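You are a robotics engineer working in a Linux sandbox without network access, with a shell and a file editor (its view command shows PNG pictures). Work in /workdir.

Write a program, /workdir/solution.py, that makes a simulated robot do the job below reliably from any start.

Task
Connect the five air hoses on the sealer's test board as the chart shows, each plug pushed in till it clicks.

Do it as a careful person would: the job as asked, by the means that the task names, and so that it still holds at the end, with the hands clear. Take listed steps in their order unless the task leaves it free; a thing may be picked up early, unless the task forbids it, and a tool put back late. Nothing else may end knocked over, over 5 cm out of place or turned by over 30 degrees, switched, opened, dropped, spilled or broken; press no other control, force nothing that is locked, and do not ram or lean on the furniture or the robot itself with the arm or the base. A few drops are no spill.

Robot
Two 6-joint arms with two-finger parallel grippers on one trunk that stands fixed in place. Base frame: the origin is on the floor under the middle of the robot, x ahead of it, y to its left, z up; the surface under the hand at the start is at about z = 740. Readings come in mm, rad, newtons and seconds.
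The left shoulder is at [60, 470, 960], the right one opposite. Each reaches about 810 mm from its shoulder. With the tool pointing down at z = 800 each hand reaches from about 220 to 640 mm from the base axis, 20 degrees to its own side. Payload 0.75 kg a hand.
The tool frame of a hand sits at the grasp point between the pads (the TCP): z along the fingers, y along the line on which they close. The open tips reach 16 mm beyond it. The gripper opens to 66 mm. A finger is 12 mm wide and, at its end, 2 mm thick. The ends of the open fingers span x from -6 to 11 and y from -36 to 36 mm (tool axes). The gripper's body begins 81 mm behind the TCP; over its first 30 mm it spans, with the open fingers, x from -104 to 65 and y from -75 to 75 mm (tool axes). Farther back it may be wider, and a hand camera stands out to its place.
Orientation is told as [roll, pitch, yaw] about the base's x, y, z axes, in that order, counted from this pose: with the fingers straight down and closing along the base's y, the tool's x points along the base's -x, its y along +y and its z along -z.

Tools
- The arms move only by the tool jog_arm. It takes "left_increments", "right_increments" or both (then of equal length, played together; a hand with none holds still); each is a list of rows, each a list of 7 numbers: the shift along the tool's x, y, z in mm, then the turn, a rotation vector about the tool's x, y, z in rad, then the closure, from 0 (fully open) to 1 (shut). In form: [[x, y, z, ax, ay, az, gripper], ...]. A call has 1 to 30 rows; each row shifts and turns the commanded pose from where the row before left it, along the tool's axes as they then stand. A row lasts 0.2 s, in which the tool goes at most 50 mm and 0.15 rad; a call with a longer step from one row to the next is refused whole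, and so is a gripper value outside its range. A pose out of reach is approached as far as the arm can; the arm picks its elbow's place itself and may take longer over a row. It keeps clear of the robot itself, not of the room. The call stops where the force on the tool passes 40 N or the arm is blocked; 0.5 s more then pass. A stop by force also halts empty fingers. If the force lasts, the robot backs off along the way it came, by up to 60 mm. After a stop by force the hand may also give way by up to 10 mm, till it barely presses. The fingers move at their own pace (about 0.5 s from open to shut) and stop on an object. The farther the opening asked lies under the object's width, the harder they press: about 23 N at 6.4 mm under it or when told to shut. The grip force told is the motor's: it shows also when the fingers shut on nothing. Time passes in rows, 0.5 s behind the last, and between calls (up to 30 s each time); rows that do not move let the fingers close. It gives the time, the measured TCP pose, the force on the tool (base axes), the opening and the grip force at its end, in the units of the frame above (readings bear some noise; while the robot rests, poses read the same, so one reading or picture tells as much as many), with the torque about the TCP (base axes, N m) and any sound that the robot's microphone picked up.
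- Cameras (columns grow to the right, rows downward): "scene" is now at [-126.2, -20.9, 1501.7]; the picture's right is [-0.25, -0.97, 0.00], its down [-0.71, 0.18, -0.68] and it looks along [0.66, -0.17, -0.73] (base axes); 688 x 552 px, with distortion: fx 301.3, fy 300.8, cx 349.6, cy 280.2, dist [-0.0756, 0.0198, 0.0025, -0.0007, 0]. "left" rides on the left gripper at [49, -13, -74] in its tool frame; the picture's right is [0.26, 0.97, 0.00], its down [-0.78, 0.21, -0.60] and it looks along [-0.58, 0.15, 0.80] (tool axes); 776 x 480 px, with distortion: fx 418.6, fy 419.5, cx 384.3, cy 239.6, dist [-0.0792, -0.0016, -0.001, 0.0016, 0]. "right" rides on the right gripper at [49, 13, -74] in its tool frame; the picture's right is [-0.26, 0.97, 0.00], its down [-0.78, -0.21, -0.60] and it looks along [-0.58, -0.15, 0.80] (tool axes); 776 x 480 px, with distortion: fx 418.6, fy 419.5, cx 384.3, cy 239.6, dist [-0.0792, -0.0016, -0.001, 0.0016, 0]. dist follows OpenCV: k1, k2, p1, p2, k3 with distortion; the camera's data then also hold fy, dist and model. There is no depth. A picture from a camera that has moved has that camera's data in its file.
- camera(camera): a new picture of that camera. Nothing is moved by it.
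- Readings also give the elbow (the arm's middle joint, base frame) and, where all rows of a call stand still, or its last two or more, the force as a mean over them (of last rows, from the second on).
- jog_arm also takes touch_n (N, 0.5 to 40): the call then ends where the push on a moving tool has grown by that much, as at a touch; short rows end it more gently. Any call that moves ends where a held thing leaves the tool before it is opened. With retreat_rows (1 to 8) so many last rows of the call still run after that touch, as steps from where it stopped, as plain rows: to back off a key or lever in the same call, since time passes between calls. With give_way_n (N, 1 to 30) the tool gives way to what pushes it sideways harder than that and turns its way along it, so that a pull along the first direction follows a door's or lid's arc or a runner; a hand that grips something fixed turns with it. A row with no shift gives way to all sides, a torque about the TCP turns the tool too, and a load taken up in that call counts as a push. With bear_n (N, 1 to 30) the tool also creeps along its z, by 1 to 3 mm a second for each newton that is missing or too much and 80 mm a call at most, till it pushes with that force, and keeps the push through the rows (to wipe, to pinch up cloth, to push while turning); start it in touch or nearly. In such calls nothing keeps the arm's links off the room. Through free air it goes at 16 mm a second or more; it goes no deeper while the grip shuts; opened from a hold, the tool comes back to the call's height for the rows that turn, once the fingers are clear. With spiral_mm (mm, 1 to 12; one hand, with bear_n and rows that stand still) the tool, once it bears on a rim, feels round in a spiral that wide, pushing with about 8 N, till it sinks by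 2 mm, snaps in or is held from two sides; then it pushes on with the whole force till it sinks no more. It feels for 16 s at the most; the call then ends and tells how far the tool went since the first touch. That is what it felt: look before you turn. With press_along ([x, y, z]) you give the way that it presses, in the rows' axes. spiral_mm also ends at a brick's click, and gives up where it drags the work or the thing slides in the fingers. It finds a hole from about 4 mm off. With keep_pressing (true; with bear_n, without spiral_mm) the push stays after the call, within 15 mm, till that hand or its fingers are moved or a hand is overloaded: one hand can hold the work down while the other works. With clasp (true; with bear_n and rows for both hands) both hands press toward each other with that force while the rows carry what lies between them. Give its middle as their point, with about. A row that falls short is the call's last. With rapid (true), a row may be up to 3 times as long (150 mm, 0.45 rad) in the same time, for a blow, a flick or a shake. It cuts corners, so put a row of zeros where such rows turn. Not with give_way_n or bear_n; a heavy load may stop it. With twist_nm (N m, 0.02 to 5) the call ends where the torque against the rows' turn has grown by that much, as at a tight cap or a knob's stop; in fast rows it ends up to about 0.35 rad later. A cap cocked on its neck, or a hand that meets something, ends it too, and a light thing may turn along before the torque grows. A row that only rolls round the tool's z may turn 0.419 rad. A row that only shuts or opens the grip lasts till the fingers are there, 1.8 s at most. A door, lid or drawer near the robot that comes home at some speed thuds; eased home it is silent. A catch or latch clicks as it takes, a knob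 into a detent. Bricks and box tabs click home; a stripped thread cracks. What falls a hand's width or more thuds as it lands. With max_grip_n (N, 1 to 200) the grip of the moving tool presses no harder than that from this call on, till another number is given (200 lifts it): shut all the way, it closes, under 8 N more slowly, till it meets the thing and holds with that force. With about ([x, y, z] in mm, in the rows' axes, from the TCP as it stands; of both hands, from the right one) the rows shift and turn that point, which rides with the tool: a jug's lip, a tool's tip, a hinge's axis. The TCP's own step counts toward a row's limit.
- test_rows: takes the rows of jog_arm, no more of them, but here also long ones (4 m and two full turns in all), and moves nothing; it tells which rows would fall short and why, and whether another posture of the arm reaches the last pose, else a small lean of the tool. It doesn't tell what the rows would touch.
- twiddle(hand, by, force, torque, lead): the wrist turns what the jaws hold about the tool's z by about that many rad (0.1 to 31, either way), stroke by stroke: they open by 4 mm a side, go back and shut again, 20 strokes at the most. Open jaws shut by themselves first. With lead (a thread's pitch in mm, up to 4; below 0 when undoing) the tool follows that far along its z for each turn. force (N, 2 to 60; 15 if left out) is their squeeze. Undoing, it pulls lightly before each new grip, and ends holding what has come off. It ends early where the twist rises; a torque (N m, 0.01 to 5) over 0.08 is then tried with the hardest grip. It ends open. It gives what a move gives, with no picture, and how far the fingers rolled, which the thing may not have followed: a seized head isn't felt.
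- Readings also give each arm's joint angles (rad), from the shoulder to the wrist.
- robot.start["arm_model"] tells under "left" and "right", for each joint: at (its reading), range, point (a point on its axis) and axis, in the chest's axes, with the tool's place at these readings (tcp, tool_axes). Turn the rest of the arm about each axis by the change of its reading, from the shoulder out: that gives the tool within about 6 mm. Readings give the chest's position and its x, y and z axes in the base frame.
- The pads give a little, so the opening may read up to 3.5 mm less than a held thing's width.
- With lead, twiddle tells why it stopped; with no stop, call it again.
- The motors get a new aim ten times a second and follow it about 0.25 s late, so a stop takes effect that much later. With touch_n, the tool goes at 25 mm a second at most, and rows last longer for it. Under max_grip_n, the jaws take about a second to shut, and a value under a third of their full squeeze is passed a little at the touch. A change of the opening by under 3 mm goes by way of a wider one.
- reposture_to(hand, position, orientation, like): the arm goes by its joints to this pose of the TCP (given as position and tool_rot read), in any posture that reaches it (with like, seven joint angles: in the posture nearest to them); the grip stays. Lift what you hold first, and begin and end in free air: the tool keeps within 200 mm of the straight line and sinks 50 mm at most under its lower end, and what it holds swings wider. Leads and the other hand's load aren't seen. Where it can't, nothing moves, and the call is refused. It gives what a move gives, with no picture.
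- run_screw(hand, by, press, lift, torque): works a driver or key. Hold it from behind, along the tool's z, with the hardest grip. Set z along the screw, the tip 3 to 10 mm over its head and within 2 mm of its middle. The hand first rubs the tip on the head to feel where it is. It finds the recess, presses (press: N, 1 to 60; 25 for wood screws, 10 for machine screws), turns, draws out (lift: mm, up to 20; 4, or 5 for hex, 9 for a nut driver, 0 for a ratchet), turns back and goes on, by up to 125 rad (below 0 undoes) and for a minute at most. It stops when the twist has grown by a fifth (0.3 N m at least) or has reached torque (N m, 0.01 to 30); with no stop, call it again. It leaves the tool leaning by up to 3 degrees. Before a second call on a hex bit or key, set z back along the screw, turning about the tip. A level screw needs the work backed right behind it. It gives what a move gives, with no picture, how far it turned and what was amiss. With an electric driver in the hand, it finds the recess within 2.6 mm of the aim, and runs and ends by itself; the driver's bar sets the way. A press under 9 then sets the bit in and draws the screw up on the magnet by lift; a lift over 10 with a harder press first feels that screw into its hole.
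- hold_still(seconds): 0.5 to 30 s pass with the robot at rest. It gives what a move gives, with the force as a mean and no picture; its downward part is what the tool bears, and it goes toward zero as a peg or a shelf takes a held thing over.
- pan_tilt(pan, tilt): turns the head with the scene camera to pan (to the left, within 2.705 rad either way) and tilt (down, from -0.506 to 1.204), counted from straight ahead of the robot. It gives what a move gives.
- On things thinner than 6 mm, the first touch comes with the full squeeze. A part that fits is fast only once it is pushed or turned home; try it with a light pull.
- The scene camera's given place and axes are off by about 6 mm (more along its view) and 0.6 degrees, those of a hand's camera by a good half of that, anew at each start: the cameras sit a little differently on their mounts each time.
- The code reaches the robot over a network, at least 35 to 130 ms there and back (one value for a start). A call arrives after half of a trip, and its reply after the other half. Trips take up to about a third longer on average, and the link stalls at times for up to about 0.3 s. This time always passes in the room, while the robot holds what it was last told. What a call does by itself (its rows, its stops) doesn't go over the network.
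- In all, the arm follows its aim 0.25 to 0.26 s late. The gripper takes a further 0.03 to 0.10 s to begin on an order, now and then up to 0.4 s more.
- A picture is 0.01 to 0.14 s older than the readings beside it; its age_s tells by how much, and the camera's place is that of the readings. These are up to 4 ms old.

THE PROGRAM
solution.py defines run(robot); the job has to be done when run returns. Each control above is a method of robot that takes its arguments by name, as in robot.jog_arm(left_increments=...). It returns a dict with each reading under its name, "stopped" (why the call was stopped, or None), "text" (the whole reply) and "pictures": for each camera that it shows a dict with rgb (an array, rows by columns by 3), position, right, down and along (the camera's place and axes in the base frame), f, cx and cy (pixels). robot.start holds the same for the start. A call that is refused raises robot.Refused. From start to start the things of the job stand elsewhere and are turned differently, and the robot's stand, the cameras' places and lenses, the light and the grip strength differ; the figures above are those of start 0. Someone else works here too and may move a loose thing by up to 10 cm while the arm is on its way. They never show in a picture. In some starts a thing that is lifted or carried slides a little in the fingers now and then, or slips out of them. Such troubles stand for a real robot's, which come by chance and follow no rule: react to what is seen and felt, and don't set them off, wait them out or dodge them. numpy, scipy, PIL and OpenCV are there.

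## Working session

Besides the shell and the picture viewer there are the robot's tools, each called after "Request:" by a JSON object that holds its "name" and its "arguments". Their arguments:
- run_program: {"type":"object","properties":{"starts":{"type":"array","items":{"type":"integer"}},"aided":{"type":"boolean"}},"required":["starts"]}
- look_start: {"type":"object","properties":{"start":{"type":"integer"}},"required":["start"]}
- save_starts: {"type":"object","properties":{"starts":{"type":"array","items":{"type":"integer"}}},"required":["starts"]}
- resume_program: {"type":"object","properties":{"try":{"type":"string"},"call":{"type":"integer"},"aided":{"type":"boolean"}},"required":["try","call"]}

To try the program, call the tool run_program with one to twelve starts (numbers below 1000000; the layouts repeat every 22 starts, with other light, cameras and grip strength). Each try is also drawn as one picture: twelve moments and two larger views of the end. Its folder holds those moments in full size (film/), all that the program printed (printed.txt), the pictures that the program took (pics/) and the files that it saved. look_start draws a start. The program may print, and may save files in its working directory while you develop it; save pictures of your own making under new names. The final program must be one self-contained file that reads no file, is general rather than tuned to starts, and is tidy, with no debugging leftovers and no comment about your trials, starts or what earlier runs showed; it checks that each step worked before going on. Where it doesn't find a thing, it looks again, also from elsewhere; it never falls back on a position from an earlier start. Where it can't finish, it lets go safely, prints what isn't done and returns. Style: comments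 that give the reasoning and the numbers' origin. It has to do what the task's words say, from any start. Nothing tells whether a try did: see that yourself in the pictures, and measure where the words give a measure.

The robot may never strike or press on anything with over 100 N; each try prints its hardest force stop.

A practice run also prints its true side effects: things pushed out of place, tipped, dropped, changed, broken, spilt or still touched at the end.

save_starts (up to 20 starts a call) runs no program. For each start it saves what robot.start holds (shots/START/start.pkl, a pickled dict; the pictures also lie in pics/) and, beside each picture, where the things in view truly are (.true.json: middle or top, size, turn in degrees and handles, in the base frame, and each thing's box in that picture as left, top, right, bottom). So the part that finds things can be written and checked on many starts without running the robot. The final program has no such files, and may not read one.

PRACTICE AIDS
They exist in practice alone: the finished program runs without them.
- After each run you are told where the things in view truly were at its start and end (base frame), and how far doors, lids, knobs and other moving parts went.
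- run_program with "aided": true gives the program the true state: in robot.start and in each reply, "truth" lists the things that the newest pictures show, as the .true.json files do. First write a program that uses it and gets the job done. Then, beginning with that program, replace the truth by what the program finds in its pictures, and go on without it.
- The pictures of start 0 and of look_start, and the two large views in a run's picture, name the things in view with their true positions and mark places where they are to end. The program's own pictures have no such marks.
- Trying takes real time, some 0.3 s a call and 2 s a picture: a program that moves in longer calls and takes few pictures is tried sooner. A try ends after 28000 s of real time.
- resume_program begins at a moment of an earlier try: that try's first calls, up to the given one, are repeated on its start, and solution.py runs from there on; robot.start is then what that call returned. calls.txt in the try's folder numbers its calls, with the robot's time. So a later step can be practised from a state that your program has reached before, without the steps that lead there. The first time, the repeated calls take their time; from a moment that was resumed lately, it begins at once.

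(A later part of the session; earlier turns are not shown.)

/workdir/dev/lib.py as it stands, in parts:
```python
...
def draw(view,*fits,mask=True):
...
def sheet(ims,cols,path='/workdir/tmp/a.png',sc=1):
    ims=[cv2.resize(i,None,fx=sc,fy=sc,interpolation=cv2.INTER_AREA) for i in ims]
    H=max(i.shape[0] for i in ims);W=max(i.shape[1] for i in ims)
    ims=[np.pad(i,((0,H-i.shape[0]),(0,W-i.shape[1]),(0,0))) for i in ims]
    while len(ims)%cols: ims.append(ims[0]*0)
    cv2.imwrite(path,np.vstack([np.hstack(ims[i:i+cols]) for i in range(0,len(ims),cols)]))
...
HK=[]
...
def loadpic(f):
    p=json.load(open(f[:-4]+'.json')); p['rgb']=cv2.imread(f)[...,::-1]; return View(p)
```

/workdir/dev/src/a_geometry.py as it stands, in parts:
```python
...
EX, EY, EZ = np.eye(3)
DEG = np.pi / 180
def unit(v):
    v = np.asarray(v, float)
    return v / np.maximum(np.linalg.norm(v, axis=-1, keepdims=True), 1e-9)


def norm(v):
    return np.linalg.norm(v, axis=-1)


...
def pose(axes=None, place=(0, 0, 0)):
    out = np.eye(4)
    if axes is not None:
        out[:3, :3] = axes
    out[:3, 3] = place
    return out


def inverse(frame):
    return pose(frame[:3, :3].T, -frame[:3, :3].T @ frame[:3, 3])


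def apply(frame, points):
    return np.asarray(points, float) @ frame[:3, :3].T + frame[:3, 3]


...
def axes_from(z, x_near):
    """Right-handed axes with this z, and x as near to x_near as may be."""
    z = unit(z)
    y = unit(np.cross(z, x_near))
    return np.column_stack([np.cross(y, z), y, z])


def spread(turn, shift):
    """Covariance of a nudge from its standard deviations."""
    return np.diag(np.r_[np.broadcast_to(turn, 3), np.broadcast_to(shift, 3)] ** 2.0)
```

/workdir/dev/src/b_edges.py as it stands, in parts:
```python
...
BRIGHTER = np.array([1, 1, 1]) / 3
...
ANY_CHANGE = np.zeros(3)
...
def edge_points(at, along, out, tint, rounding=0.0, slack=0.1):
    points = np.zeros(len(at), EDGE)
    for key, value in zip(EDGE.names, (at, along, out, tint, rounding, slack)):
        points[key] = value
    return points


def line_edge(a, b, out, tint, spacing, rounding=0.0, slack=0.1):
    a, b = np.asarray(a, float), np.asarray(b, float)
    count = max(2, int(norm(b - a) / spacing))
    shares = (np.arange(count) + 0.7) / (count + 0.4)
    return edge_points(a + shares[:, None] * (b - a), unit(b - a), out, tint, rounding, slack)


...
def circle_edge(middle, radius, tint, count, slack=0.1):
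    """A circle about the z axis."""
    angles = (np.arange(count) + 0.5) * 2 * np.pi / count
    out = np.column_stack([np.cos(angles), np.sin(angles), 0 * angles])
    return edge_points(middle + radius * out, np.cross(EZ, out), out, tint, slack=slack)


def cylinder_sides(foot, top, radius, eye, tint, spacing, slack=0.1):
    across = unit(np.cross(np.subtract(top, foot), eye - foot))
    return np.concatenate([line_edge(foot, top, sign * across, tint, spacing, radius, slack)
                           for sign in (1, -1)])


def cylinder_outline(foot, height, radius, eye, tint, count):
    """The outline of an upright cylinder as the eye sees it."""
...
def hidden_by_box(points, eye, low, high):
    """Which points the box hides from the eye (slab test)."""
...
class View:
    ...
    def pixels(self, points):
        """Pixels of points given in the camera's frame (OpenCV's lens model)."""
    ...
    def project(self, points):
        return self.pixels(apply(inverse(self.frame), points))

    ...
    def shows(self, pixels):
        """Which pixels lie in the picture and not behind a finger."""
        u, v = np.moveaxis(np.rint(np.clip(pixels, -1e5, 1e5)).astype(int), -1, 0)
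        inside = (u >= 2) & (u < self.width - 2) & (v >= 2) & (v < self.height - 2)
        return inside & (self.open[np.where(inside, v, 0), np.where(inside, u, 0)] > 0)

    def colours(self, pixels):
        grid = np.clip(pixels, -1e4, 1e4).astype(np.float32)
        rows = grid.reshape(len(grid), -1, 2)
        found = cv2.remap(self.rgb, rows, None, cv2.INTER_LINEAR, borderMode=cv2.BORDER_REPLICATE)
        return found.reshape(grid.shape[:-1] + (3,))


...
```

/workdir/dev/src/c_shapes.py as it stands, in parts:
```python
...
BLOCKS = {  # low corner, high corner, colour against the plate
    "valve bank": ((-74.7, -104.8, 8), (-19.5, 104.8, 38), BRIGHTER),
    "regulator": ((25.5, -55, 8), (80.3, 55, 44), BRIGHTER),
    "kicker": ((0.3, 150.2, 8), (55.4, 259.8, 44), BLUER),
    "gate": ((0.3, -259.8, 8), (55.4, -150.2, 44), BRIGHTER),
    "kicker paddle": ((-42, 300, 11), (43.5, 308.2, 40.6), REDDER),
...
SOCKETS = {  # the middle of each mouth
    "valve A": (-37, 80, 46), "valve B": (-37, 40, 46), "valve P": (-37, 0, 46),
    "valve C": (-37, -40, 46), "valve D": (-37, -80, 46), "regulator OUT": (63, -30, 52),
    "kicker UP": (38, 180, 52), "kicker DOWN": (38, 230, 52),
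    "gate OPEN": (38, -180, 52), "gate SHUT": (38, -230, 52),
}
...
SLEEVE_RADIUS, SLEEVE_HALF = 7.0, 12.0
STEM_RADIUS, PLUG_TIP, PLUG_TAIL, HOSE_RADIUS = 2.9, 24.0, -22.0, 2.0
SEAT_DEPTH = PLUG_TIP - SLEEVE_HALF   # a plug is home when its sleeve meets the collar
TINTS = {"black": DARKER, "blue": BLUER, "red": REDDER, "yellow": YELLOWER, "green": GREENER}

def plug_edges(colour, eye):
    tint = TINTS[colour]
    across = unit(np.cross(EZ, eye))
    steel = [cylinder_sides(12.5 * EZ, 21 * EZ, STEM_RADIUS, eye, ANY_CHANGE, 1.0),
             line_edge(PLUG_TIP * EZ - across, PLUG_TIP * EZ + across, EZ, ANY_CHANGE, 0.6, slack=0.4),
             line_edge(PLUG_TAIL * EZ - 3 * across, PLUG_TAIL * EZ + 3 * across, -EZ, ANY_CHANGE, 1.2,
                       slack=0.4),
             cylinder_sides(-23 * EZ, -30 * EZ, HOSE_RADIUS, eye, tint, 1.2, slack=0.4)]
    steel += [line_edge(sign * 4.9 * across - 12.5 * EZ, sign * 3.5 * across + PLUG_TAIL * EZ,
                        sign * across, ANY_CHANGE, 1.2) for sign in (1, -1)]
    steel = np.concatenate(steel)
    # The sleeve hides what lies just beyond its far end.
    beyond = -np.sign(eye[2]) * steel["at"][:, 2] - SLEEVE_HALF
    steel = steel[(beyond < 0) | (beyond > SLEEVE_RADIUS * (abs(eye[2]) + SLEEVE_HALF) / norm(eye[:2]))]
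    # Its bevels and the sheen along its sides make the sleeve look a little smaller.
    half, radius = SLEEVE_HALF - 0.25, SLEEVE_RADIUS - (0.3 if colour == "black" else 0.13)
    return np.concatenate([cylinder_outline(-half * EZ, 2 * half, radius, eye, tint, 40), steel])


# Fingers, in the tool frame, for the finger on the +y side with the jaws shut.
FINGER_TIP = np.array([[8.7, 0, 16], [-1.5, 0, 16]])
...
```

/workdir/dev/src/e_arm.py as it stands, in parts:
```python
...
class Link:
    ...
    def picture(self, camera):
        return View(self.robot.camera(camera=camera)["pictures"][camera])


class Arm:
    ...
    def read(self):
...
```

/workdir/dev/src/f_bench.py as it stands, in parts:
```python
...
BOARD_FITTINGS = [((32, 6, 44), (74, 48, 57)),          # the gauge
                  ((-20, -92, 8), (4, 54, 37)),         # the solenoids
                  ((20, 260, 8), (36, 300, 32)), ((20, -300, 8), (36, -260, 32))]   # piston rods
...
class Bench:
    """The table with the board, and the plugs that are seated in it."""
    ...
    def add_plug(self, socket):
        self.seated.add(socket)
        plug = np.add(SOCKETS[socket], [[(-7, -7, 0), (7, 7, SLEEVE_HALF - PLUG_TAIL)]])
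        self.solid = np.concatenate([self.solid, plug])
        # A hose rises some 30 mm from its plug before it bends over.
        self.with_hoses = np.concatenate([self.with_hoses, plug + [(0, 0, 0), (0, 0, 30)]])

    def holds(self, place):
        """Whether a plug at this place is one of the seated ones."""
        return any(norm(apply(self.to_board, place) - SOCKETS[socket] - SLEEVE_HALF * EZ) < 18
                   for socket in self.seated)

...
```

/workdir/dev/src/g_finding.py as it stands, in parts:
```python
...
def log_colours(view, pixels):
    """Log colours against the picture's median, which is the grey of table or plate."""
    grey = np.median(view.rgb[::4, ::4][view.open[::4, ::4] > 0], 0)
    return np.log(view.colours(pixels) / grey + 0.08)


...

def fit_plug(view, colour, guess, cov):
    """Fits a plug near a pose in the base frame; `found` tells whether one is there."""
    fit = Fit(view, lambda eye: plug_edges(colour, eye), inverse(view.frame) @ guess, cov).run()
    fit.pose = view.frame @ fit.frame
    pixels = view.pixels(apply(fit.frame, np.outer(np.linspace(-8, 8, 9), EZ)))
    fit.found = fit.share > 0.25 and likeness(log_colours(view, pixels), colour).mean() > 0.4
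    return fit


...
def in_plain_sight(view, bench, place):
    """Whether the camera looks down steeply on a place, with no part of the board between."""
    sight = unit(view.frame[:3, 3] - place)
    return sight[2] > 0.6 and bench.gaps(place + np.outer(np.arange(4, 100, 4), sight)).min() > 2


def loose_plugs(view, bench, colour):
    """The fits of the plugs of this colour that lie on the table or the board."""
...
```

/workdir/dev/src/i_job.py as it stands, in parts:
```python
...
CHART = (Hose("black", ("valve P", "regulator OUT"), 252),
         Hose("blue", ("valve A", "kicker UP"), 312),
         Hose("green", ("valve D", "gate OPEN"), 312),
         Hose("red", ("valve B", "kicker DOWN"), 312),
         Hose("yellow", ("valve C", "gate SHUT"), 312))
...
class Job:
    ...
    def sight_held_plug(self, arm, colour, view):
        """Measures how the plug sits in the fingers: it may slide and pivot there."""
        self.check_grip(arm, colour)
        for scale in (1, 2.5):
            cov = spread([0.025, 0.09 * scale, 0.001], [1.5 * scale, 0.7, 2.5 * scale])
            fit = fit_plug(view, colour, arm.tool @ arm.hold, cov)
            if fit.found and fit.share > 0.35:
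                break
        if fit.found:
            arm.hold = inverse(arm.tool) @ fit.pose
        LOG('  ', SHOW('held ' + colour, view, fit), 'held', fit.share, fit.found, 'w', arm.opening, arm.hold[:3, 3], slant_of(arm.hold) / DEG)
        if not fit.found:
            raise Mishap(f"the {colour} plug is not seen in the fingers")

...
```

```bash
cd /workdir && cat >> dev/lib.py <<'EOF'
def records(run):
    R='/workdir/runs/%s/'%run; pics=sorted(glob.glob(R+'pics/*.png'),key=lambda f:int(os.path.basename(f).split('_')[0]))[3:]; f=open(R+'views.pkl','rb'); out=[]
    while True:
        try: r=pickle.load(f)
        except Exception: return out
        if r['n']>len(pics): continue
        r['file']=pics[r['n']-1]; r['run']=run; out.append(r)
def recview(r):
    v=loadpic(r['file']); v.frame=r['frame']; v.open=cv2.imdecode(r['mask'],0)
    b=Bench(r['board'])
    for s in r['seated']: b.add_plug(s)
    return v,b
EOF
cd dev; python - <<'EOF'
from lib import *
for s in (1,3,5,8,10,15):
    R=records('013_start%d'%s); print(s,len(R),R[-1]['n'],R[-1]['file'])
r=R[17]; print(r['name'],r['file']); 
t=r['truth']; print(type(t), t if not isinstance(t,list) else t[:4])
import re
for s in (1,3,5,8,10,15):
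    L=open('/workdir/runs/013_start%d/log.txt'%s).read().split('\n'); num=lambda l:[float(x) for x in re.findall(r'-?\d+\.\d*',l)]
    B=np.array(num([l for l in L if l.startswith('board')][0])); lay=None
    for l in L:
        if l.startswith('=='): cur=l.split()[1],' '.join(l.split()[2:4]); lay=None
        if l.startswith(' lay'): lay=num(l)
        if lay and ' plug ' in l and 'True' in l:
            n=num(l)[1:]; h=[h for h in CHART if h.colour==cur[0]][0]
            if cur[1]==h.sockets[1]:
                a=B+SOCKETS[h.sockets[0]]; d=np.array(lay[:3])-a
                print(s,cur[1][-4:],'dist %d dir %d laid %d -> %d dip %d moved'%(norm(d[:2]),np.arctan2(d[1],d[0])/DEG%360,np.arctan2(lay[4],lay[3])/DEG%360,np.arctan2(n[4],n[3])/DEG%360,-n[5]),np.round(np.array(n[:2])-lay[:2]))
            lay=None
EOF
```

```text
1 203 185 /workdir/runs/013_start1/pics/779_scene.png
3 329 294 /workdir/runs/013_start3/pics/1229_scene.png
5 229 197 /workdir/runs/013_start5/pics/844_scene.png
8 228 209 /workdir/runs/013_start8/pics/780_scene.png
10 156 128 /workdir/runs/013_start10/pics/642_scene.png
15 150 122 /workdir/runs/013_start15/pics/620_scene.png
search black /workdir/runs/013_start15/pics/050_right.png
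<class 'list'> [{'name': 'black air hose', 'centre': [315.0, 109.0, 744.0], 'corners': [[311.0, 236.0, 747.0], [318.0, -18.0, 747.0], [318.0, -18.0, 747.0], [311.0, 236.0, 747.0]], 'top_z': 747.0}, {'name': 'black hose plug', 'centre': [311.0, 257.0, 747.0], 'size': [14.0, 14.0, 46.0], 'yaw': 117.0, 'tilt': 90, 'foot_top_z': [740.0, 754.0]}, {'name': 'black hose plug', 'centre': [319.0, -39.0, 747.0], 'size': [14.0, 14.0, 46.0], 'yaw': 101.0, 'tilt': 90, 'foot_top_z': [740.0, 754.0]}, {'name': 'blue air hose', 'centre': [279.0, 266.0, 743.0], 'corners': [[275.0, 423.0, 747.0], [284.0, 109.0, 747.0], [284.0, 109.0, 747.0], [275.0, 423.0, 747.0]], 'top_z': 747.0}]
1  OUT dist 185 dir 123 laid 90 -> 146 dip -2 moved [-7.  9.]
1  OUT dist 185 dir 123 laid 90 -> 140 dip 3 moved [-6. 16.]
1 DOWN dist 176 dir 201 laid 233 -> 178 dip 0 moved [-16. -57.]
1 DOWN dist 176 dir 201 laid 233 -> 164 dip 3 moved [-13. -10.]
1 DOWN dist 218 dir 138 laid 126 -> 120 dip 2 moved [ 1. -1.]
1 SHUT dist 254 dir 139 laid 126 -> 158 dip 3 moved [-1.  3.]
1  OUT dist 185 dir 123 laid 126 -> 149 dip 15 moved [-5.  8.]
1  OUT dist 185 dir 123 laid 90 -> 120 dip -3 moved [19. 32.]
3  OUT dist 171 dir 134 laid 90 -> 72 dip 19 moved [ 24. -13.]
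3  OUT dist 171 dir 134 laid 90 -> 70 dip 13 moved [20. -7.]
3 SHUT dist 211 dir 141 laid 126 -> 176 dip 11 moved [-9.  7.]
3 SHUT dist 179 dir 156 laid 126 -> 176 dip 0 moved [-8.  5.]
3  OUT dist 171 dir 134 laid 90 -> 72 dip 18 moved [26. -6.]
3 DOWN dist 207 dir 217 laid 233 -> 180 dip -1 moved [-4. -4.]
5 DOWN dist 182 dir 191 laid 233 -> 153 dip 1 moved [-13.  -8.]
5 DOWN dist 212 dir 147 laid 126 -> 125 dip 3 moved [-1.  0.]
5 SHUT dist 253 dir 130 laid 126 -> 153 dip 8 moved [0. 2.]
5 SHUT dist 253 dir 118 laid 90 -> 130 dip 0 moved [-1.  8.]
5 SHUT dist 231 dir 135 laid 126 -> 161 dip 4 moved [-6. 13.]
5 SHUT dist 211 dir 140 laid 126 -> 179 dip 9 moved [-9.  2.]
5  OUT dist 179 dir 234 laid 264 -> 80 dip 25 moved [24. 16.]
5  OUT dist 179 dir 234 laid 270 -> 284 dip 3 moved [37. 36.]
8 DOWN dist 182 dir 191 laid 270 -> 149 dip 0 moved [-11.  -5.]
8 DOWN dist 261 dir 128 laid 90 -> 117 dip 4 moved [  2. -15.]
8 SHUT dist 254 dir 130 laid 126 -> 155 dip 6 moved [0. 2.]
10 DOWN dist 206 dir 217 laid 233 -> 177 dip 0 moved [-7. -6.]
10 DOWN dist 190 dir 200 laid 233 -> 157 dip 0 moved [-14. -17.]
10 DOWN dist 184 dir 153 laid 126 -> 122 dip 3 moved [-2. -3.]
10 SHUT dist 219 dir 118 laid 90 -> 148 dip 12 moved [-8. 19.]
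10 SHUT dist 211 dir 140 laid 126 -> 177 dip 8 moved [-9. 10.]
15 DOWN dist 237 dir 221 laid 233 -> 196 dip -1 moved [ -2. -10.]
15 SHUT dist 179 dir 156 laid 126 -> 208 dip 2 moved [-12.   6.]
15 SHUT dist 213 dir 220 laid 233 -> 244 dip 1 moved [0. 3.]
```

```bash
cd /workdir && cat >> dev/lib.py <<'EOF'
LAY={0:(532,-130),1:(482,-80),2:(532,-80),3:(482,20),4:(532,-80),5:(532,-80),6:(482,20),7:(482,70),8:(582,-130),9:(482,-30),10:(482,-30),11:(482,-130),12:(532,-30),13:(532,-130),14:(532,-80),15:(482,70),16:(482,-80),17:(532,-80),18:(482,-30),19:(532,-30),20:(582,-130),21:(482,-80)}
def trueplugs(r,colour):
    off=r['board'][:3,3]-[*LAY[int(r['run'].split('start')[1].split('_')[0])%22],740]
    return [(np.array(t['centre'])+off,t.get('tilt',0)) for t in r['truth'] or [] if t['name']==colour+' hose plug']
def crop(v,x,txt,f=None,size=130,gain=1.0):
    d=norm(x-v.frame[:3,3]); h=int(42*420/d)
    im=np.pad(draw(v,f,mask=False),((h,h),(h,h),(0,0))); u,w=np.clip(v.project(x).astype(int),0,[775,479]); c=cv2.resize(im[w:w+2*h,u:u+2*h],(size,size),interpolation=cv2.INTER_CUBIC)
    c=(255*(c/255.)**gain).astype(np.uint8); cv2.putText(c,txt,(1,11),0,.38,(0,255,255),1); return c
EOF
cat > dev/t21.py <<'EOF'
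from lib import *
ims=[]
for s in (1,3,5,8,10,15):
    last=None
    for r in records('013_start%d'%s):
        if r['name'] in('search black','plug black'):
            v,b=recview(r)
            for x,t in trueplugs(r,'black'):
                if not b.holds(x) and v.shows(v.project(x[None]))[0] and in_plain_sight(v,b,x): ims.append(crop(v,x,'%d d%d t%d'%(s,r['n'],t),gain=.7,size=128))
print(len(ims)); sheet(ims[::max(1,round(len(ims)/96))][:96],12)
EOF
cd dev; python t21.py
```

```text
164
```

View /workdir/tmp/a.png

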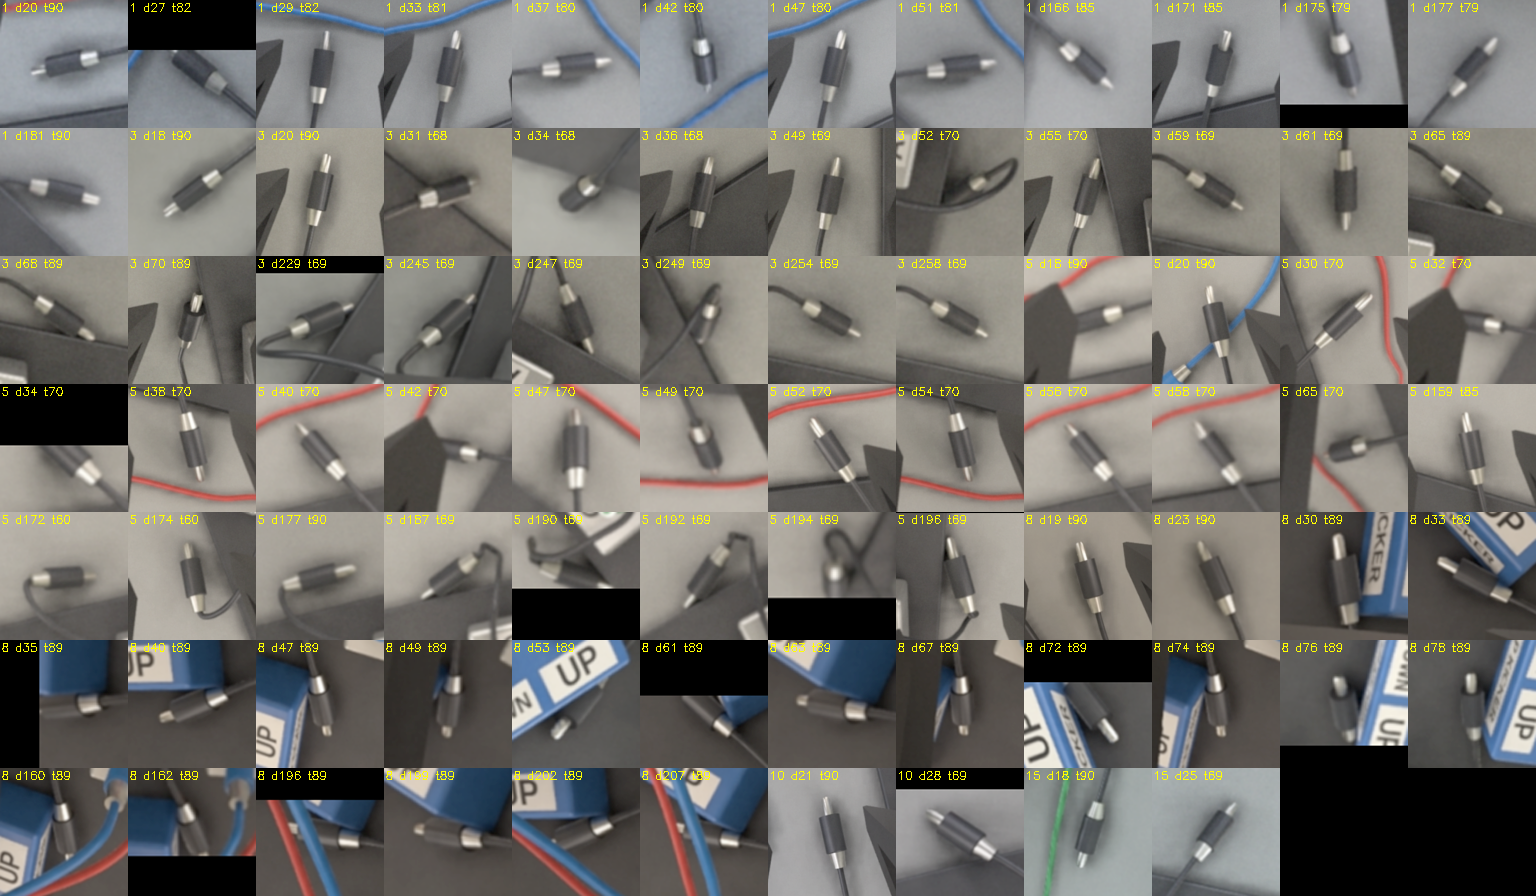

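```bash
cd /workdir && cat >> dev/lib.py <<'EOF'
def trueposes(r,colour):
    off=r['board'][:3,3]-[*LAY[int(r['run'].split('start')[1].split('_')[0])%22],740]
    C=[np.array(c)+off for t in r['truth'] or [] if t['name']==colour+' air hose' for c in t['corners']]; out=[]
    for x,t in trueplugs(r,colour):
        c=min(C,key=lambda c:norm(c-x),default=None)
        out.append((x,unit(x-c) if c is not None and norm(x-c)<25 else None))
    return out
EOF
cat > dev/t22.py <<'EOF'
from lib import *
D=[]
for run in sys.argv[1:]:
    known={}
    R=records(run)
    for r in R:
        if r['board'] is None: continue
        for c in TINTS:
            for x,a in trueposes(r,c):
                if a is not None: known[tuple(np.round(x))]=a
    for r in R:
        k=r['name'].split()
        if k[0] in('search','plug','close'):
            r['colour']=k[1]; r['kind']=k[0]; r['P']=[(x,a if a is not None else known.get(tuple(np.round(x)))) for x,a in trueposes(r,k[1])]; D.append(r)
pickle.dump(D,open('/workdir/tmp/D.pkl','wb')); print(len(D),sum(len(r['P']) for r in D),sum(a is None for r in D for x,a in r['P']))
EOF
cd dev; python t22.py 013_start{1,3,5,8,10,15}; cat > t23.py <<'EOF'
from lib import *
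D=pickle.load(open('/workdir/tmp/D.pkl','rb')); ims=[]; E=[]
T,S=np.meshgrid(np.arange(36,-36,-.5),np.arange(-12,12.1,.5),indexing='ij')
for r in D:
    if r['colour']!='black': continue
    v,b=recview(r)
    for x,a in r['P']:
        if a is None or b.holds(x) or not v.shows(v.project(x+np.outer([-22,0,24],a))).all() or not in_plain_sight(v,b,x): continue
        f=fit_plug(v,'black',pose(axes_from(a,EZ),x-a),spread([.04,.03,.001],[1.,1.2,1.2]))
        eye=inverse(f.frame)[:3,3]; ac=unit(np.cross(EZ,eye)); 
        c=v.colours(v.pixels(apply(f.frame,T[...,None]*EZ+S[...,None]*ac)))
        im=(255*(np.clip(c[...,::-1],0,255)/255)**.7).astype(np.uint8).copy(); cv2.putText(im,'%.2f'%f.share,(1,9),0,.33,(0,255,255)); ims.append(im)
        E.append([*(f.pose[:3,3]-x+a),f.share,unit(eye)[2]])
E=np.array(E); print(len(E),E.mean(0),E.std(0)); o=np.argsort(E[:,4]); sheet([ims[i] for i in o],30)
EOF
python t23.py
```

```text
713 1423 11
162 [ 0.18 -0.08 -0.05  0.48 -0.23] [1.28 0.92 0.57 0.13 0.37]
```

View /workdir/tmp/a.png

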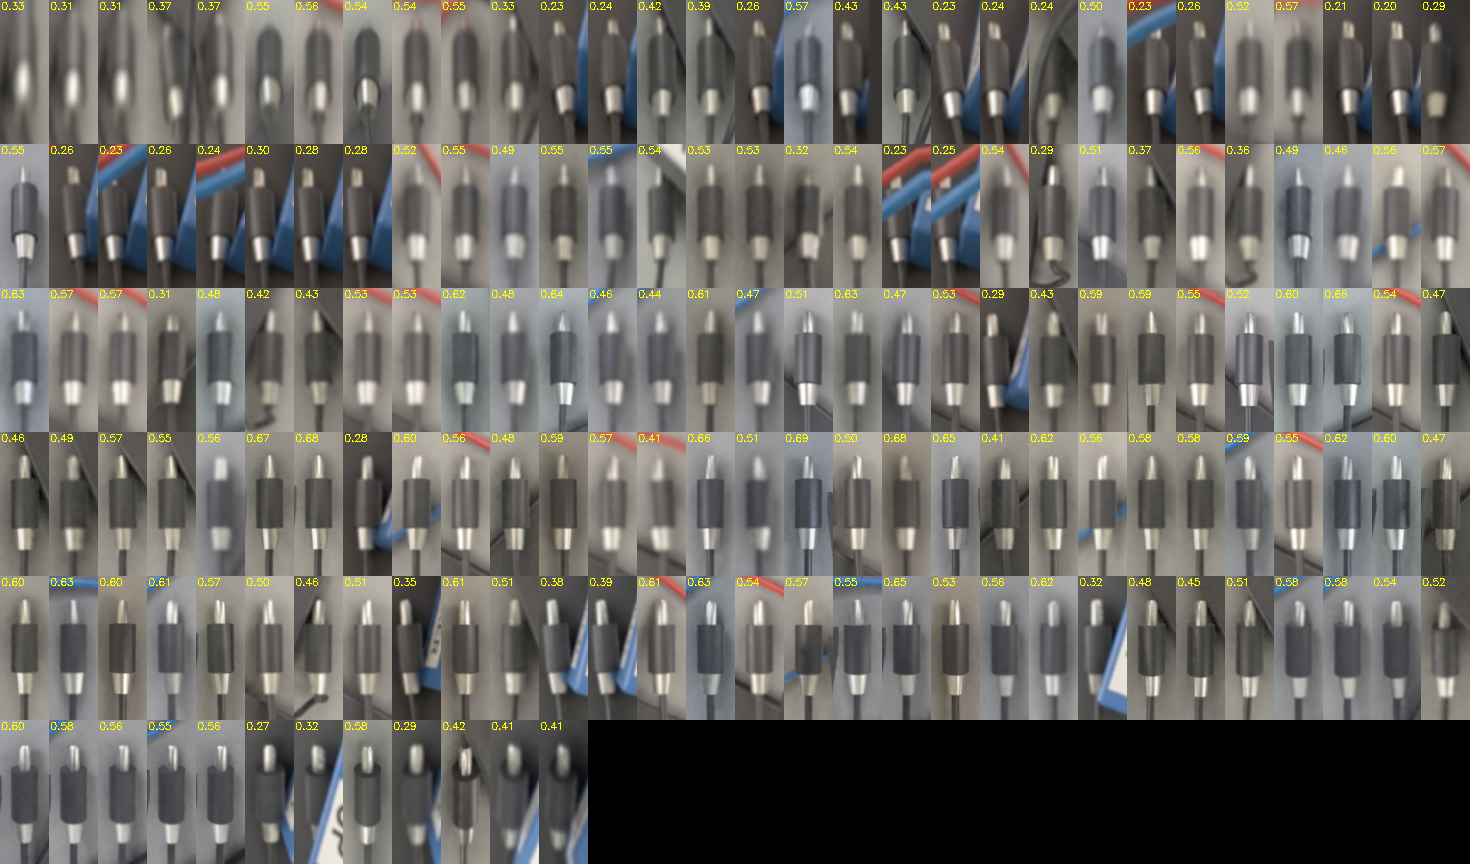

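```bash
cd /workdir && python - <<'EOF'
p='dev/src/c_shapes.py'; s=open(p).read()
a=s.index('def plug_edges'); b=s.index('# Fingers, in the tool frame')
s=s[:a]+'''def plug_edges(colour, steel_tint, eye):
    across = unit(np.cross(EZ, eye))
    # The stem ends in a half ball.
    angles = np.linspace(-1.3, 1.3, 8)[:, None]
    out = np.cos(angles) * unit(np.cross(eye, across)) + np.sin(angles) * across
    neck = (PLUG_TIP - STEM_RADIUS) * EZ
    parts = [cylinder_sides(12.5 * EZ, neck, STEM_RADIUS, eye, steel_tint, 1.0, 0.2),
             edge_points(neck + STEM_RADIUS * out, unit(np.cross(out, eye)), out, steel_tint, slack=0.3),
             cylinder_sides(-23 * EZ, -29 * EZ, HOSE_RADIUS, eye, TINTS[colour], 1.0, 0.4)]
    parts += [line_edge(sign * FERRULE[0] * across - 12.5 * EZ, sign * FERRULE[1] * across + PLUG_TAIL * EZ,
                        sign * across, steel_tint, 1.0, slack=0.2) for sign in (1, -1)]
    # Of a circle where the steel ends, the half is seen that lies outermost in the picture.
    for z, radius, way in ((PLUG_TAIL, FERRULE[1], -1), (-SLEEVE_HALF, FERRULE[0], 1),
                           (SLEEVE_HALF, STEM_RADIUS, -1)):
        rim = circle_edge(z * EZ, radius, steel_tint if z == PLUG_TAIL else -TINTS[colour],
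                          int(5 * radius), 0.2)
        rim = rim[(rim["out"] @ eye > 0) != (way * (eye[2] - z) > 0)]
        rim["out"] += way * EZ
        parts.append(rim)
    # Its bevels and the sheen along its sides make the sleeve look a little smaller.
    half, radius = SLEEVE_HALF - 0.25, SLEEVE_RADIUS - (0.3 if colour == "black" else 0.13)
    edges = np.concatenate(parts + [cylinder_outline(-half * EZ, 2 * half, radius, eye, TINTS[colour], 40)])
    # Drop what the plug itself hides.
    rays = ((edges["at"] + edges["out"] * edges["round"][:, None])[:, None]
            + np.outer(np.arange(1.5, 25, 1.5), unit(eye)))
    return edges[np.all(norm(rays[..., :2]) > np.interp(rays[..., 2], *PLUG_PROFILE.T) - 0.5, 1)]


'''+s[b:]
s=s.replace('SEAT_DEPTH = ','''FERRULE = 4.9, 3.5   # the radii of the steel cone between sleeve and hose
PLUG_PROFILE = np.array([(-30.1, 0), (-30, HOSE_RADIUS), (-22.1, HOSE_RADIUS), (PLUG_TAIL, FERRULE[1]),
                         (-12.1, FERRULE[0]), (-SLEEVE_HALF, SLEEVE_RADIUS), (SLEEVE_HALF, SLEEVE_RADIUS),
                         (12.1, STEM_RADIUS), (22.5, STEM_RADIUS), (PLUG_TIP, 0)])
SEAT_DEPTH = ''')
open(p,'w').write(s)
p='dev/src/g_finding.py'; s=open(p).read()
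s=s.replace('def fit_plug(view, colour, guess, cov):','def fit_plug(view, colour, guess, cov, steel=BRIGHTER):').replace('plug_edges(colour, eye)','plug_edges(colour, steel, eye)')
open(p,'w').write(s)
p='dev/src/i_job.py'; s=open(p).read()
s=s.replace('arm.tool @ arm.hold, cov)','arm.tool @ arm.hold, cov, ANY_CHANGE)')
open(p,'w').write(s)
EOF
cd dev; python t23.py
```

```text
162 [-0.19 -0.29 -0.03  0.49 -0.23] [0.76 0.59 0.46 0.12 0.37]
```

View /workdir/tmp/a.png

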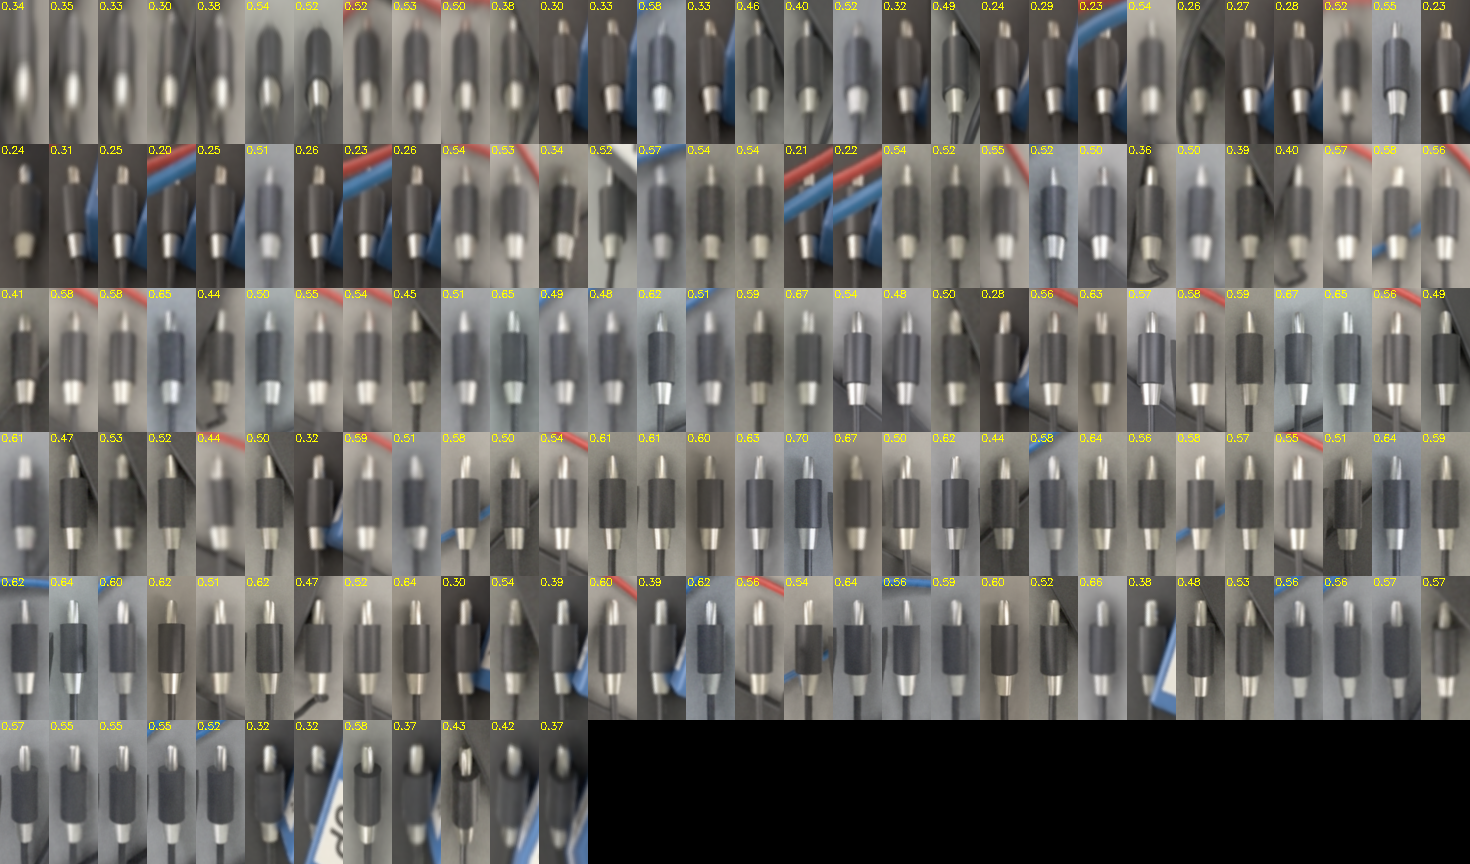

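```bash
cd /workdir/dev && cat > t24.py <<'EOF'
from lib import *
from multiprocessing import Pool
cv2.setNumThreads(1)
D=pickle.load(open('/workdir/tmp/D.pkl','rb'))
def one(i):
    r=D[i]; v,b=recview(r); HK.clear(); loose_plugs(v,b,r['colour'])
    return i,[[dict(pose=f.pose,frame=f.frame,score=f.score,share=f.share,edges=getattr(f,'edges',None),agree=getattr(f,'agree',None)) for f in fs] for fs in HK]
t=time.time()
with Pool(2) as p: O=p.map(one,[i for i,r in enumerate(D) if r['kind']!='close' and (r['colour']=='black' or i%3==0)],4)
pickle.dump(O,open('/workdir/tmp/O.pkl','wb')); print(len(O),time.time()-t)
EOF
OMP_NUM_THREADS=1 python t24.py
```

```text
421 515.4630854129791
```

```bash
cd /workdir/dev && cat > t25.py <<'EOF'
from lib import *
D=pickle.load(open('/workdir/tmp/D.pkl','rb')); O=pickle.load(open('/workdir/tmp/O.pkl','rb'))
def surface(v,frame,z0,z1):
    eye=inverse(frame)[:3,3]; z=np.linspace(z0,z1,9); ang=np.arctan2(eye[1],eye[0])+np.linspace(-.7,.7,5)
    rad=np.interp(z,*PLUG_PROFILE.T)[:,None]
    P=np.stack([rad*np.cos(ang),rad*np.sin(ang),z[:,None]+0*ang],-1)
    return np.log(v.colours(v.pixels(apply(frame,P))).mean(2)+8)
def feats(v,b,f):
    sl,fe,st=surface(v,f['frame'],-9,9),surface(v,f['frame'],-20.5,-14.5),surface(v,f['frame'],15,21.5)
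    base=np.median(sl); e=f['edges']; z=e['at'][:,2]; rr=norm(e['at'][:,:2])+e['round']; ag=f['agree']
    m=lambda k: ag[k].mean() if k.any() else 0
    eye=inverse(f['frame'])[:3,3]; ac=unit(np.cross(EZ,eye))
    L=lambda P: np.log(v.colours(v.pixels(apply(f['frame'],P))).mean(-1)+8)
    fr=L(np.array([[s*8*ac+t*EZ for t in(-15,-18,-21,-24)] for s in(1,-1)])).mean(1).max()
    sr=L(np.array([[s*6*ac+t*EZ for t in(16,19,22,25)] for s in(1,-1)]+[[s*ac+28*EZ for s in(-3,-1,1,3)]])).mean(1).max()
    E=apply(b.to_board,v.frame[:3,3]); P=apply(b.to_board@f['pose'],np.outer([-17,0,18],EZ)); P=E+(P-E)*(E[2]/(E[2]-P[:,2:]))
    blk=np.any([hidden_by_box(P,E,np.array(l)-1,np.array(h)+1) for l,h in [x[:2] for x in BLOCKS.values()]+BOARD_FITTINGS[::2]+BOARD_FITTINGS[3:]],0)
    return dict(share=f['share'],fer=fe.mean()-base,stem=st.mean()-base,rough=np.std(sl-sl.mean(0)),rough2=sl.std(),fsh=m((z<0)&(z>-22.5)&(rr<5.5)),ssh=m((z>0)&(rr<5.5)),slsh=m(rr>5.5),hsh=m(z<-22.5),fiso=fe.mean()-fr,siso=st.mean()-sr,blk=blk[0]*1.,view=abs(unit(eye)[2]),dark=base-np.log(np.percentile(v.rgb[::6,::6].mean(2),80)))
if __name__=='__main__':
  T=[];F=[];miss=0;flip=0; tot=0; ims=[]
  for i,C in O:
    r=D[i]
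    if r['colour']!='black': continue
    v,b=recview(r); got=set()
    for fs in C:
        f=max(fs,key=lambda f:f['score']*(1+.15*f['pose'][2,2])); x=f['pose'][:3,3]
        if f['edges'] is None or b.holds(x) or v.shows(v.project(apply(f['pose'],np.outer(np.linspace(-22,24,10),EZ)))).mean()<.95: continue
        d=[norm(v.project(x)-v.project(p))*norm(p-v.frame[:3,3])/420 for p,a in r['P']]; k=np.argmin(d); ft=feats(v,b,f)
        if d[k]<6 and r['P'][k][1] is not None and not b.holds(r['P'][k][0]):
            got.add(k); c=f['pose'][:3,2]@r['P'][k][1]; flip+=c<0.5; T.append(ft)
            if c<.9: ims.append(crop(v,x,'c%.2f %.2f'%(c,f['share']),gain=.7))
        else: F.append(ft)
    for k,(x,a) in enumerate(r['P']):
        if a is not None and not b.holds(x) and v.shows(v.project(x+np.outer([-26,0,27],a))).all() and in_plain_sight(v,b,x):
            tot+=1
            if k not in got: miss+=1; ims.append(crop(v,x,'miss %s %d'%(r['run'][9:],r['n']),gain=.7))
  print(tot,'miss',miss,'flip',flip,len(T),len(F)); pickle.dump((T,F),open('/workdir/tmp/TF.pkl','wb'))
  for k in T[0]: print('%6s'%k,np.percentile([t[k] for t in T],[0,3,10,50,90,97,100]),np.percentile([t[k] for t in F],[0,3,10,50,90,97,100]))
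  sheet(ims[:72],12)
EOF
python t25.py
```

```text
137 miss 40 flip 9 100 1820
 share [0.23 0.25 0.32 0.54 0.63 0.66 0.69] [0.05 0.08 0.11 0.19 0.28 0.35 0.55]
   fer [-0.18  0.01  0.66  0.98  1.15  1.21  1.26] [-0.98 -0.23 -0.06  0.38  1.21  1.38  2.12]
  stem [-0.19  0.08  0.49  0.93  1.15  1.22  1.37] [-0.79 -0.16 -0.04  0.16  1.12  1.36  1.95]
 rough [0.01 0.02 0.02 0.04 0.09 0.18 0.33] [0.   0.01 0.01 0.06 0.3  0.42 0.72]
rough2 [0.05 0.06 0.08 0.15 0.26 0.36 0.41] [0.01 0.02 0.02 0.12 0.41 0.51 0.81]
   fsh [0.   0.06 0.2  0.46 0.64 0.76 0.78] [0.   0.   0.   0.16 0.46 0.68 0.81]
   ssh [0.   0.   0.11 0.37 0.62 0.76 0.8 ] [0.   0.   0.   0.02 0.4  0.61 0.85]
  slsh [0.07 0.17 0.32 0.64 0.75 0.77 0.8 ] [0.   0.02 0.05 0.17 0.4  0.52 0.76]
   hsh [0.   0.   0.   0.57 0.82 0.83 0.87] [0.   0.   0.   0.06 0.39 0.52 0.89]
  fiso [-1.   -0.82 -0.22  0.4   0.67  0.89  1.16] [-2.19 -1.38 -1.06 -0.06  0.79  1.06  1.33]
  siso [-0.77 -0.42 -0.1   0.26  0.82  1.17  1.52] [-2.27 -0.92 -0.54 -0.06  0.33  0.96  1.34]
   blk [0. 0. 0. 0. 0. 0. 1.] [0. 0. 0. 0. 1. 1. 1.]
  view [0.   0.01 0.04 0.25 0.69 0.98 1.  ] [0.   0.02 0.09 0.49 0.99 1.   1.  ]
  dark [-1.15 -1.01 -0.95 -0.79 -0.62 -0.55 -0.43] [-2.13 -1.49 -1.24 -0.87 -0.49 -0.25  0.45]
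```

View /workdir/tmp/a.png

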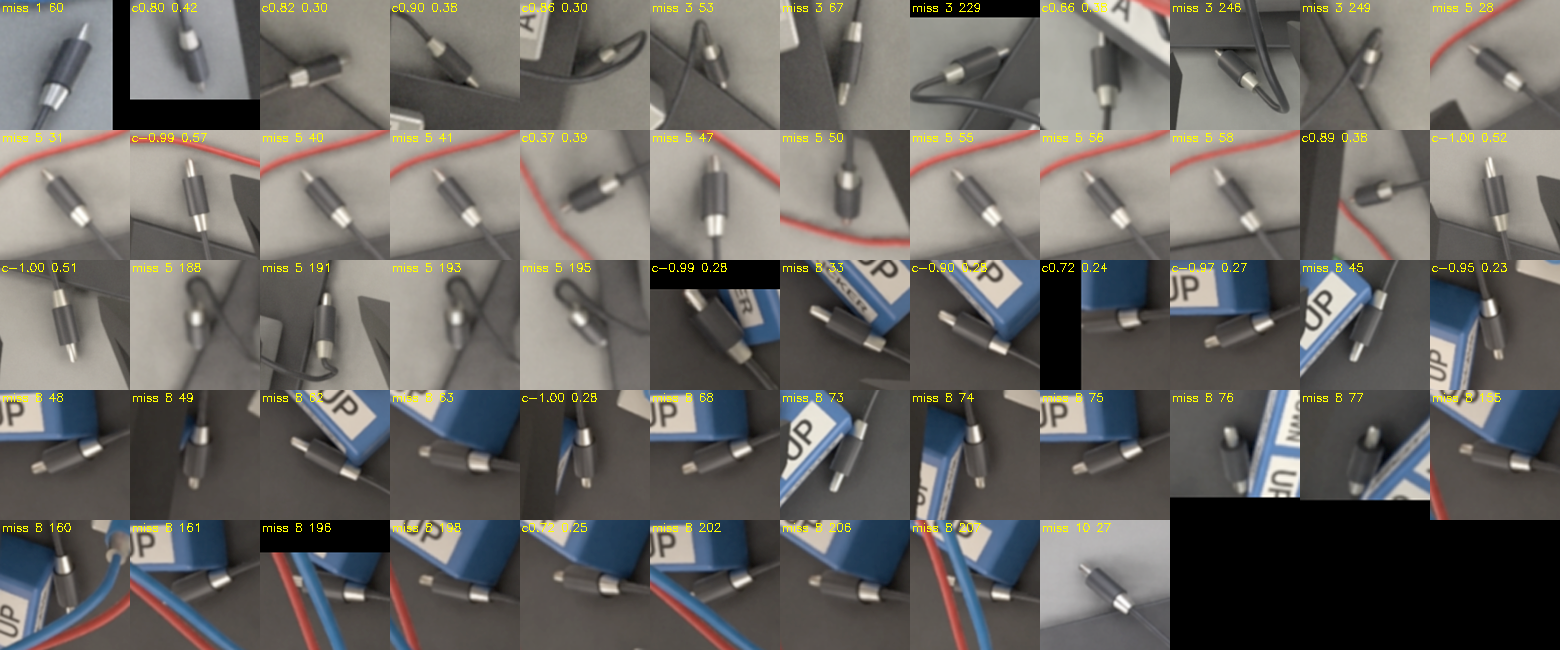

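```bash
cd /workdir/dev && cat > t26.py <<'EOF'
from lib import *
from multiprocessing import Pool
cv2.setNumThreads(1)
D=pickle.load(open('/workdir/tmp/D.pkl','rb'))
def one(i):
    r=D[i]; v,b=recview(r); out=[]; c=r['colour']
    for x,a in r['P']:
        if a is None or b.holds(x) or not v.shows(v.project(x+np.outer([-26,0,27],a))).all() or not in_plain_sight(v,b,x): continue
        o=[]
        for st in (BRIGHTER,ANY_CHANGE):
          for s in (1,-1):
            f=fit_plug(v,c,pose(axes_from(s*a,EZ),x-a),spread([.04,.1,.001],[2.5,1.2,1.2]),st); o.append(dict(pose=f.pose,frame=f.frame,score=f.score,share=f.share,edges=f.edges,agree=f.agree))
        out.append((i,x-a,a,o))
    return out
with Pool(2) as p: O=sum(p.map(one,range(len(D)),8),[])
pickle.dump(O,open('/workdir/tmp/G.pkl','wb')); print(len(O))
EOF
OMP_NUM_THREADS=1 python t26.py; cat > t27.py <<'EOF'
from lib import *
D=pickle.load(open('/workdir/tmp/D.pkl','rb')); G=pickle.load(open('/workdir/tmp/G.pkl','rb'))
def cues(v,c,f):
    eye=inverse(f['frame'])[:3,3]; ac=unit(np.cross(EZ,eye))
    def L(ts,ss): return log_colours(v,v.pixels(apply(f['frame'],np.array([[s*ac+t*EZ for t in ts] for s in ss]))))
    B=lambda ts,ss: L(ts,ss).mean()
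    H=(L([-25.5,-26.5,-27.5,-28.5],np.arange(-6,7,1.))@TINTS[c]).mean(1); hose=(H[4:-4]-np.maximum(H[:-8],H[8:])).max()
    return np.array([f['score'],B([-14,-15,-16,-17,-18],[-3.5,3.5])-B([-14,-15,-16,-17,-18],[-6,6]),hose,B([-22.8,-23.2],[-1,0,1])*-1,f['agree'][f['edges']['at'][:,2]<-22.5].sum()])
R={}
for i,x,a,o in G:
    r=D[i]; v,b=recview(r); c=r['colour']; key=('black' if c=='black' else 'col')+('P' if x[2]>753.5 and abs(a[2])<.1 else 'T')+r['kind'][0]
    if abs(unit(inverse(o[0]['frame'])[:3,3])[2])>.8: continue
    R.setdefault(key,[]).append([*(cues(v,c,o[0])-cues(v,c,o[1])),o[2]['score']-o[3]['score'],*[np.arccos(min(1,o[k]['pose'][:3,2]@a))/DEG for k in (0,2)],*[norm(o[k]['pose'][:3,3]-x) for k in (0,2)],o[0]['share']])
for k in sorted(R):
    A=np.array(R[k]); print(k,len(A),' score width hose len hedge anyscore ang angA pos posA share'); print(np.percentile(A,[0,10,50,90],axis=0))
pickle.dump(R,open('/workdir/tmp/R.pkl','wb'))
EOF
python t27.py
```

```text
437
blackPp 4  score width hose len hedge anyscore ang angA pos posA share
[[ -5.02   0.37   0.19   0.57  -1.21 -14.32   0.4    0.66   0.65   0.66   0.22]
 [ -4.87   0.37   0.2    0.69  -0.99 -11.95   0.47   0.79   0.71   0.71   0.22]
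 [ -2.85   0.42   0.23   0.98  -0.4   -4.89   0.83   1.26   1.23   1.23   0.26]
 [ -0.1    0.54   0.33   1.12   0.48  -2.46   1.31   1.52   1.63   1.75   0.28]]
blackPs 26  score width hose len hedge anyscore ang angA pos posA share
[[-12.64  -0.92  -0.51  -0.99  -3.14 -11.16   0.34   0.25   0.34   0.17   0.19]
 [ -8.79  -0.52  -0.3   -0.75  -2.73  -6.22   1.04   0.88   0.54   0.42   0.22]
 [  1.91   0.28  -0.04   0.83   0.     2.56   2.13   2.63   0.81   0.92   0.3 ]
 [ 13.94   0.63   0.45   1.18   2.81  13.27   4.63   5.88   1.51   3.08   0.38]]
blackTc 22  score width hose len hedge anyscore ang angA pos posA share
[[-2.33  0.03 -0.08 -0.23  1.38 -6.64  0.79  0.45  0.32  0.31  0.48]
 [ 8.64  0.06  0.22 -0.13  4.42  7.89  0.94  1.02  0.65  0.7   0.52]
 [15.01  0.42  0.65  0.64  7.82 14.46  1.84  1.86  1.63  1.62  0.58]
 [25.14  0.71  0.94  1.13  9.31 27.49  3.63  3.82  2.09  2.09  0.65]]
blackTp 44  score width hose len hedge anyscore ang angA pos posA share
[[-4.88  0.01 -0.08 -0.84 -4.74 -3.63  0.19  0.17  0.34  0.39  0.36]
 [ 3.19  0.12  0.01 -0.06  0.1   0.06  1.01  1.08  0.71  0.81  0.48]
 [17.25  0.49  0.45  0.69  6.52 14.33  2.14  2.32  1.23  1.26  0.57]
 [24.12  0.94  0.81  1.01  9.44 23.52  3.63  3.76  2.    1.99  0.63]]
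blackTs 56  score width hose len hedge anyscore ang angA pos posA share
[[-2.97 -0.05 -0.15 -1.02 -2.66  0.05  0.1   0.48  0.28  0.35  0.24]
 [ 4.13  0.27  0.06  0.3   2.86  3.72  0.68  0.78  0.52  0.49  0.41]
 [13.65  0.5   0.34  0.73  6.35 13.3   2.13  2.45  1.12  1.16  0.53]
 [21.95  0.71  0.66  1.04  9.22 23.7   3.7   3.72  1.91  1.81  0.64]]
colTc 77  score width hose len hedge anyscore ang angA pos posA share
[[12.65  0.12  0.56 -0.77  6.46  8.9   0.11  0.06  0.28  0.27  0.59]
 [15.23  0.31  0.66 -0.22  8.69 13.99  0.55  0.42  0.71  0.73  0.63]
 [22.07  0.52  1.    0.47  9.73 21.62  1.42  1.44  1.47  1.46  0.68]
 [31.78  0.85  1.26  0.99 10.41 29.14  2.27  2.33  2.4   2.4   0.72]]
colTp 89  score width hose len hedge anyscore ang angA pos posA share
[[12.17  0.04  0.56 -0.54  6.61 10.1   0.11  0.12  0.24  0.27  0.56]
 [17.4   0.32  0.63 -0.1   8.84 15.31  0.63  0.56  0.64  0.64  0.66]
 [24.19  0.59  0.98  0.4   9.97 22.6   1.62  1.64  1.41  1.4   0.7 ]
 [33.41  0.97  1.24  0.78 10.57 32.58  2.71  2.65  1.93  1.94  0.75]]
colTs 109  score width hose len hedge anyscore ang angA pos posA share
[[ 3.8   0.07  0.29 -0.39  2.47  3.71  0.09  0.07  0.53  0.52  0.43]
 [12.    0.26  0.49 -0.13  7.77 11.17  0.8   0.78  0.78  0.81  0.57]
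 [23.87  0.5   0.77  0.27 10.01 23.77  1.91  1.89  1.45  1.52  0.71]
 [37.76  0.9   0.95  0.56 10.62 36.86  3.28  3.27  2.59  2.56  0.79]]
```

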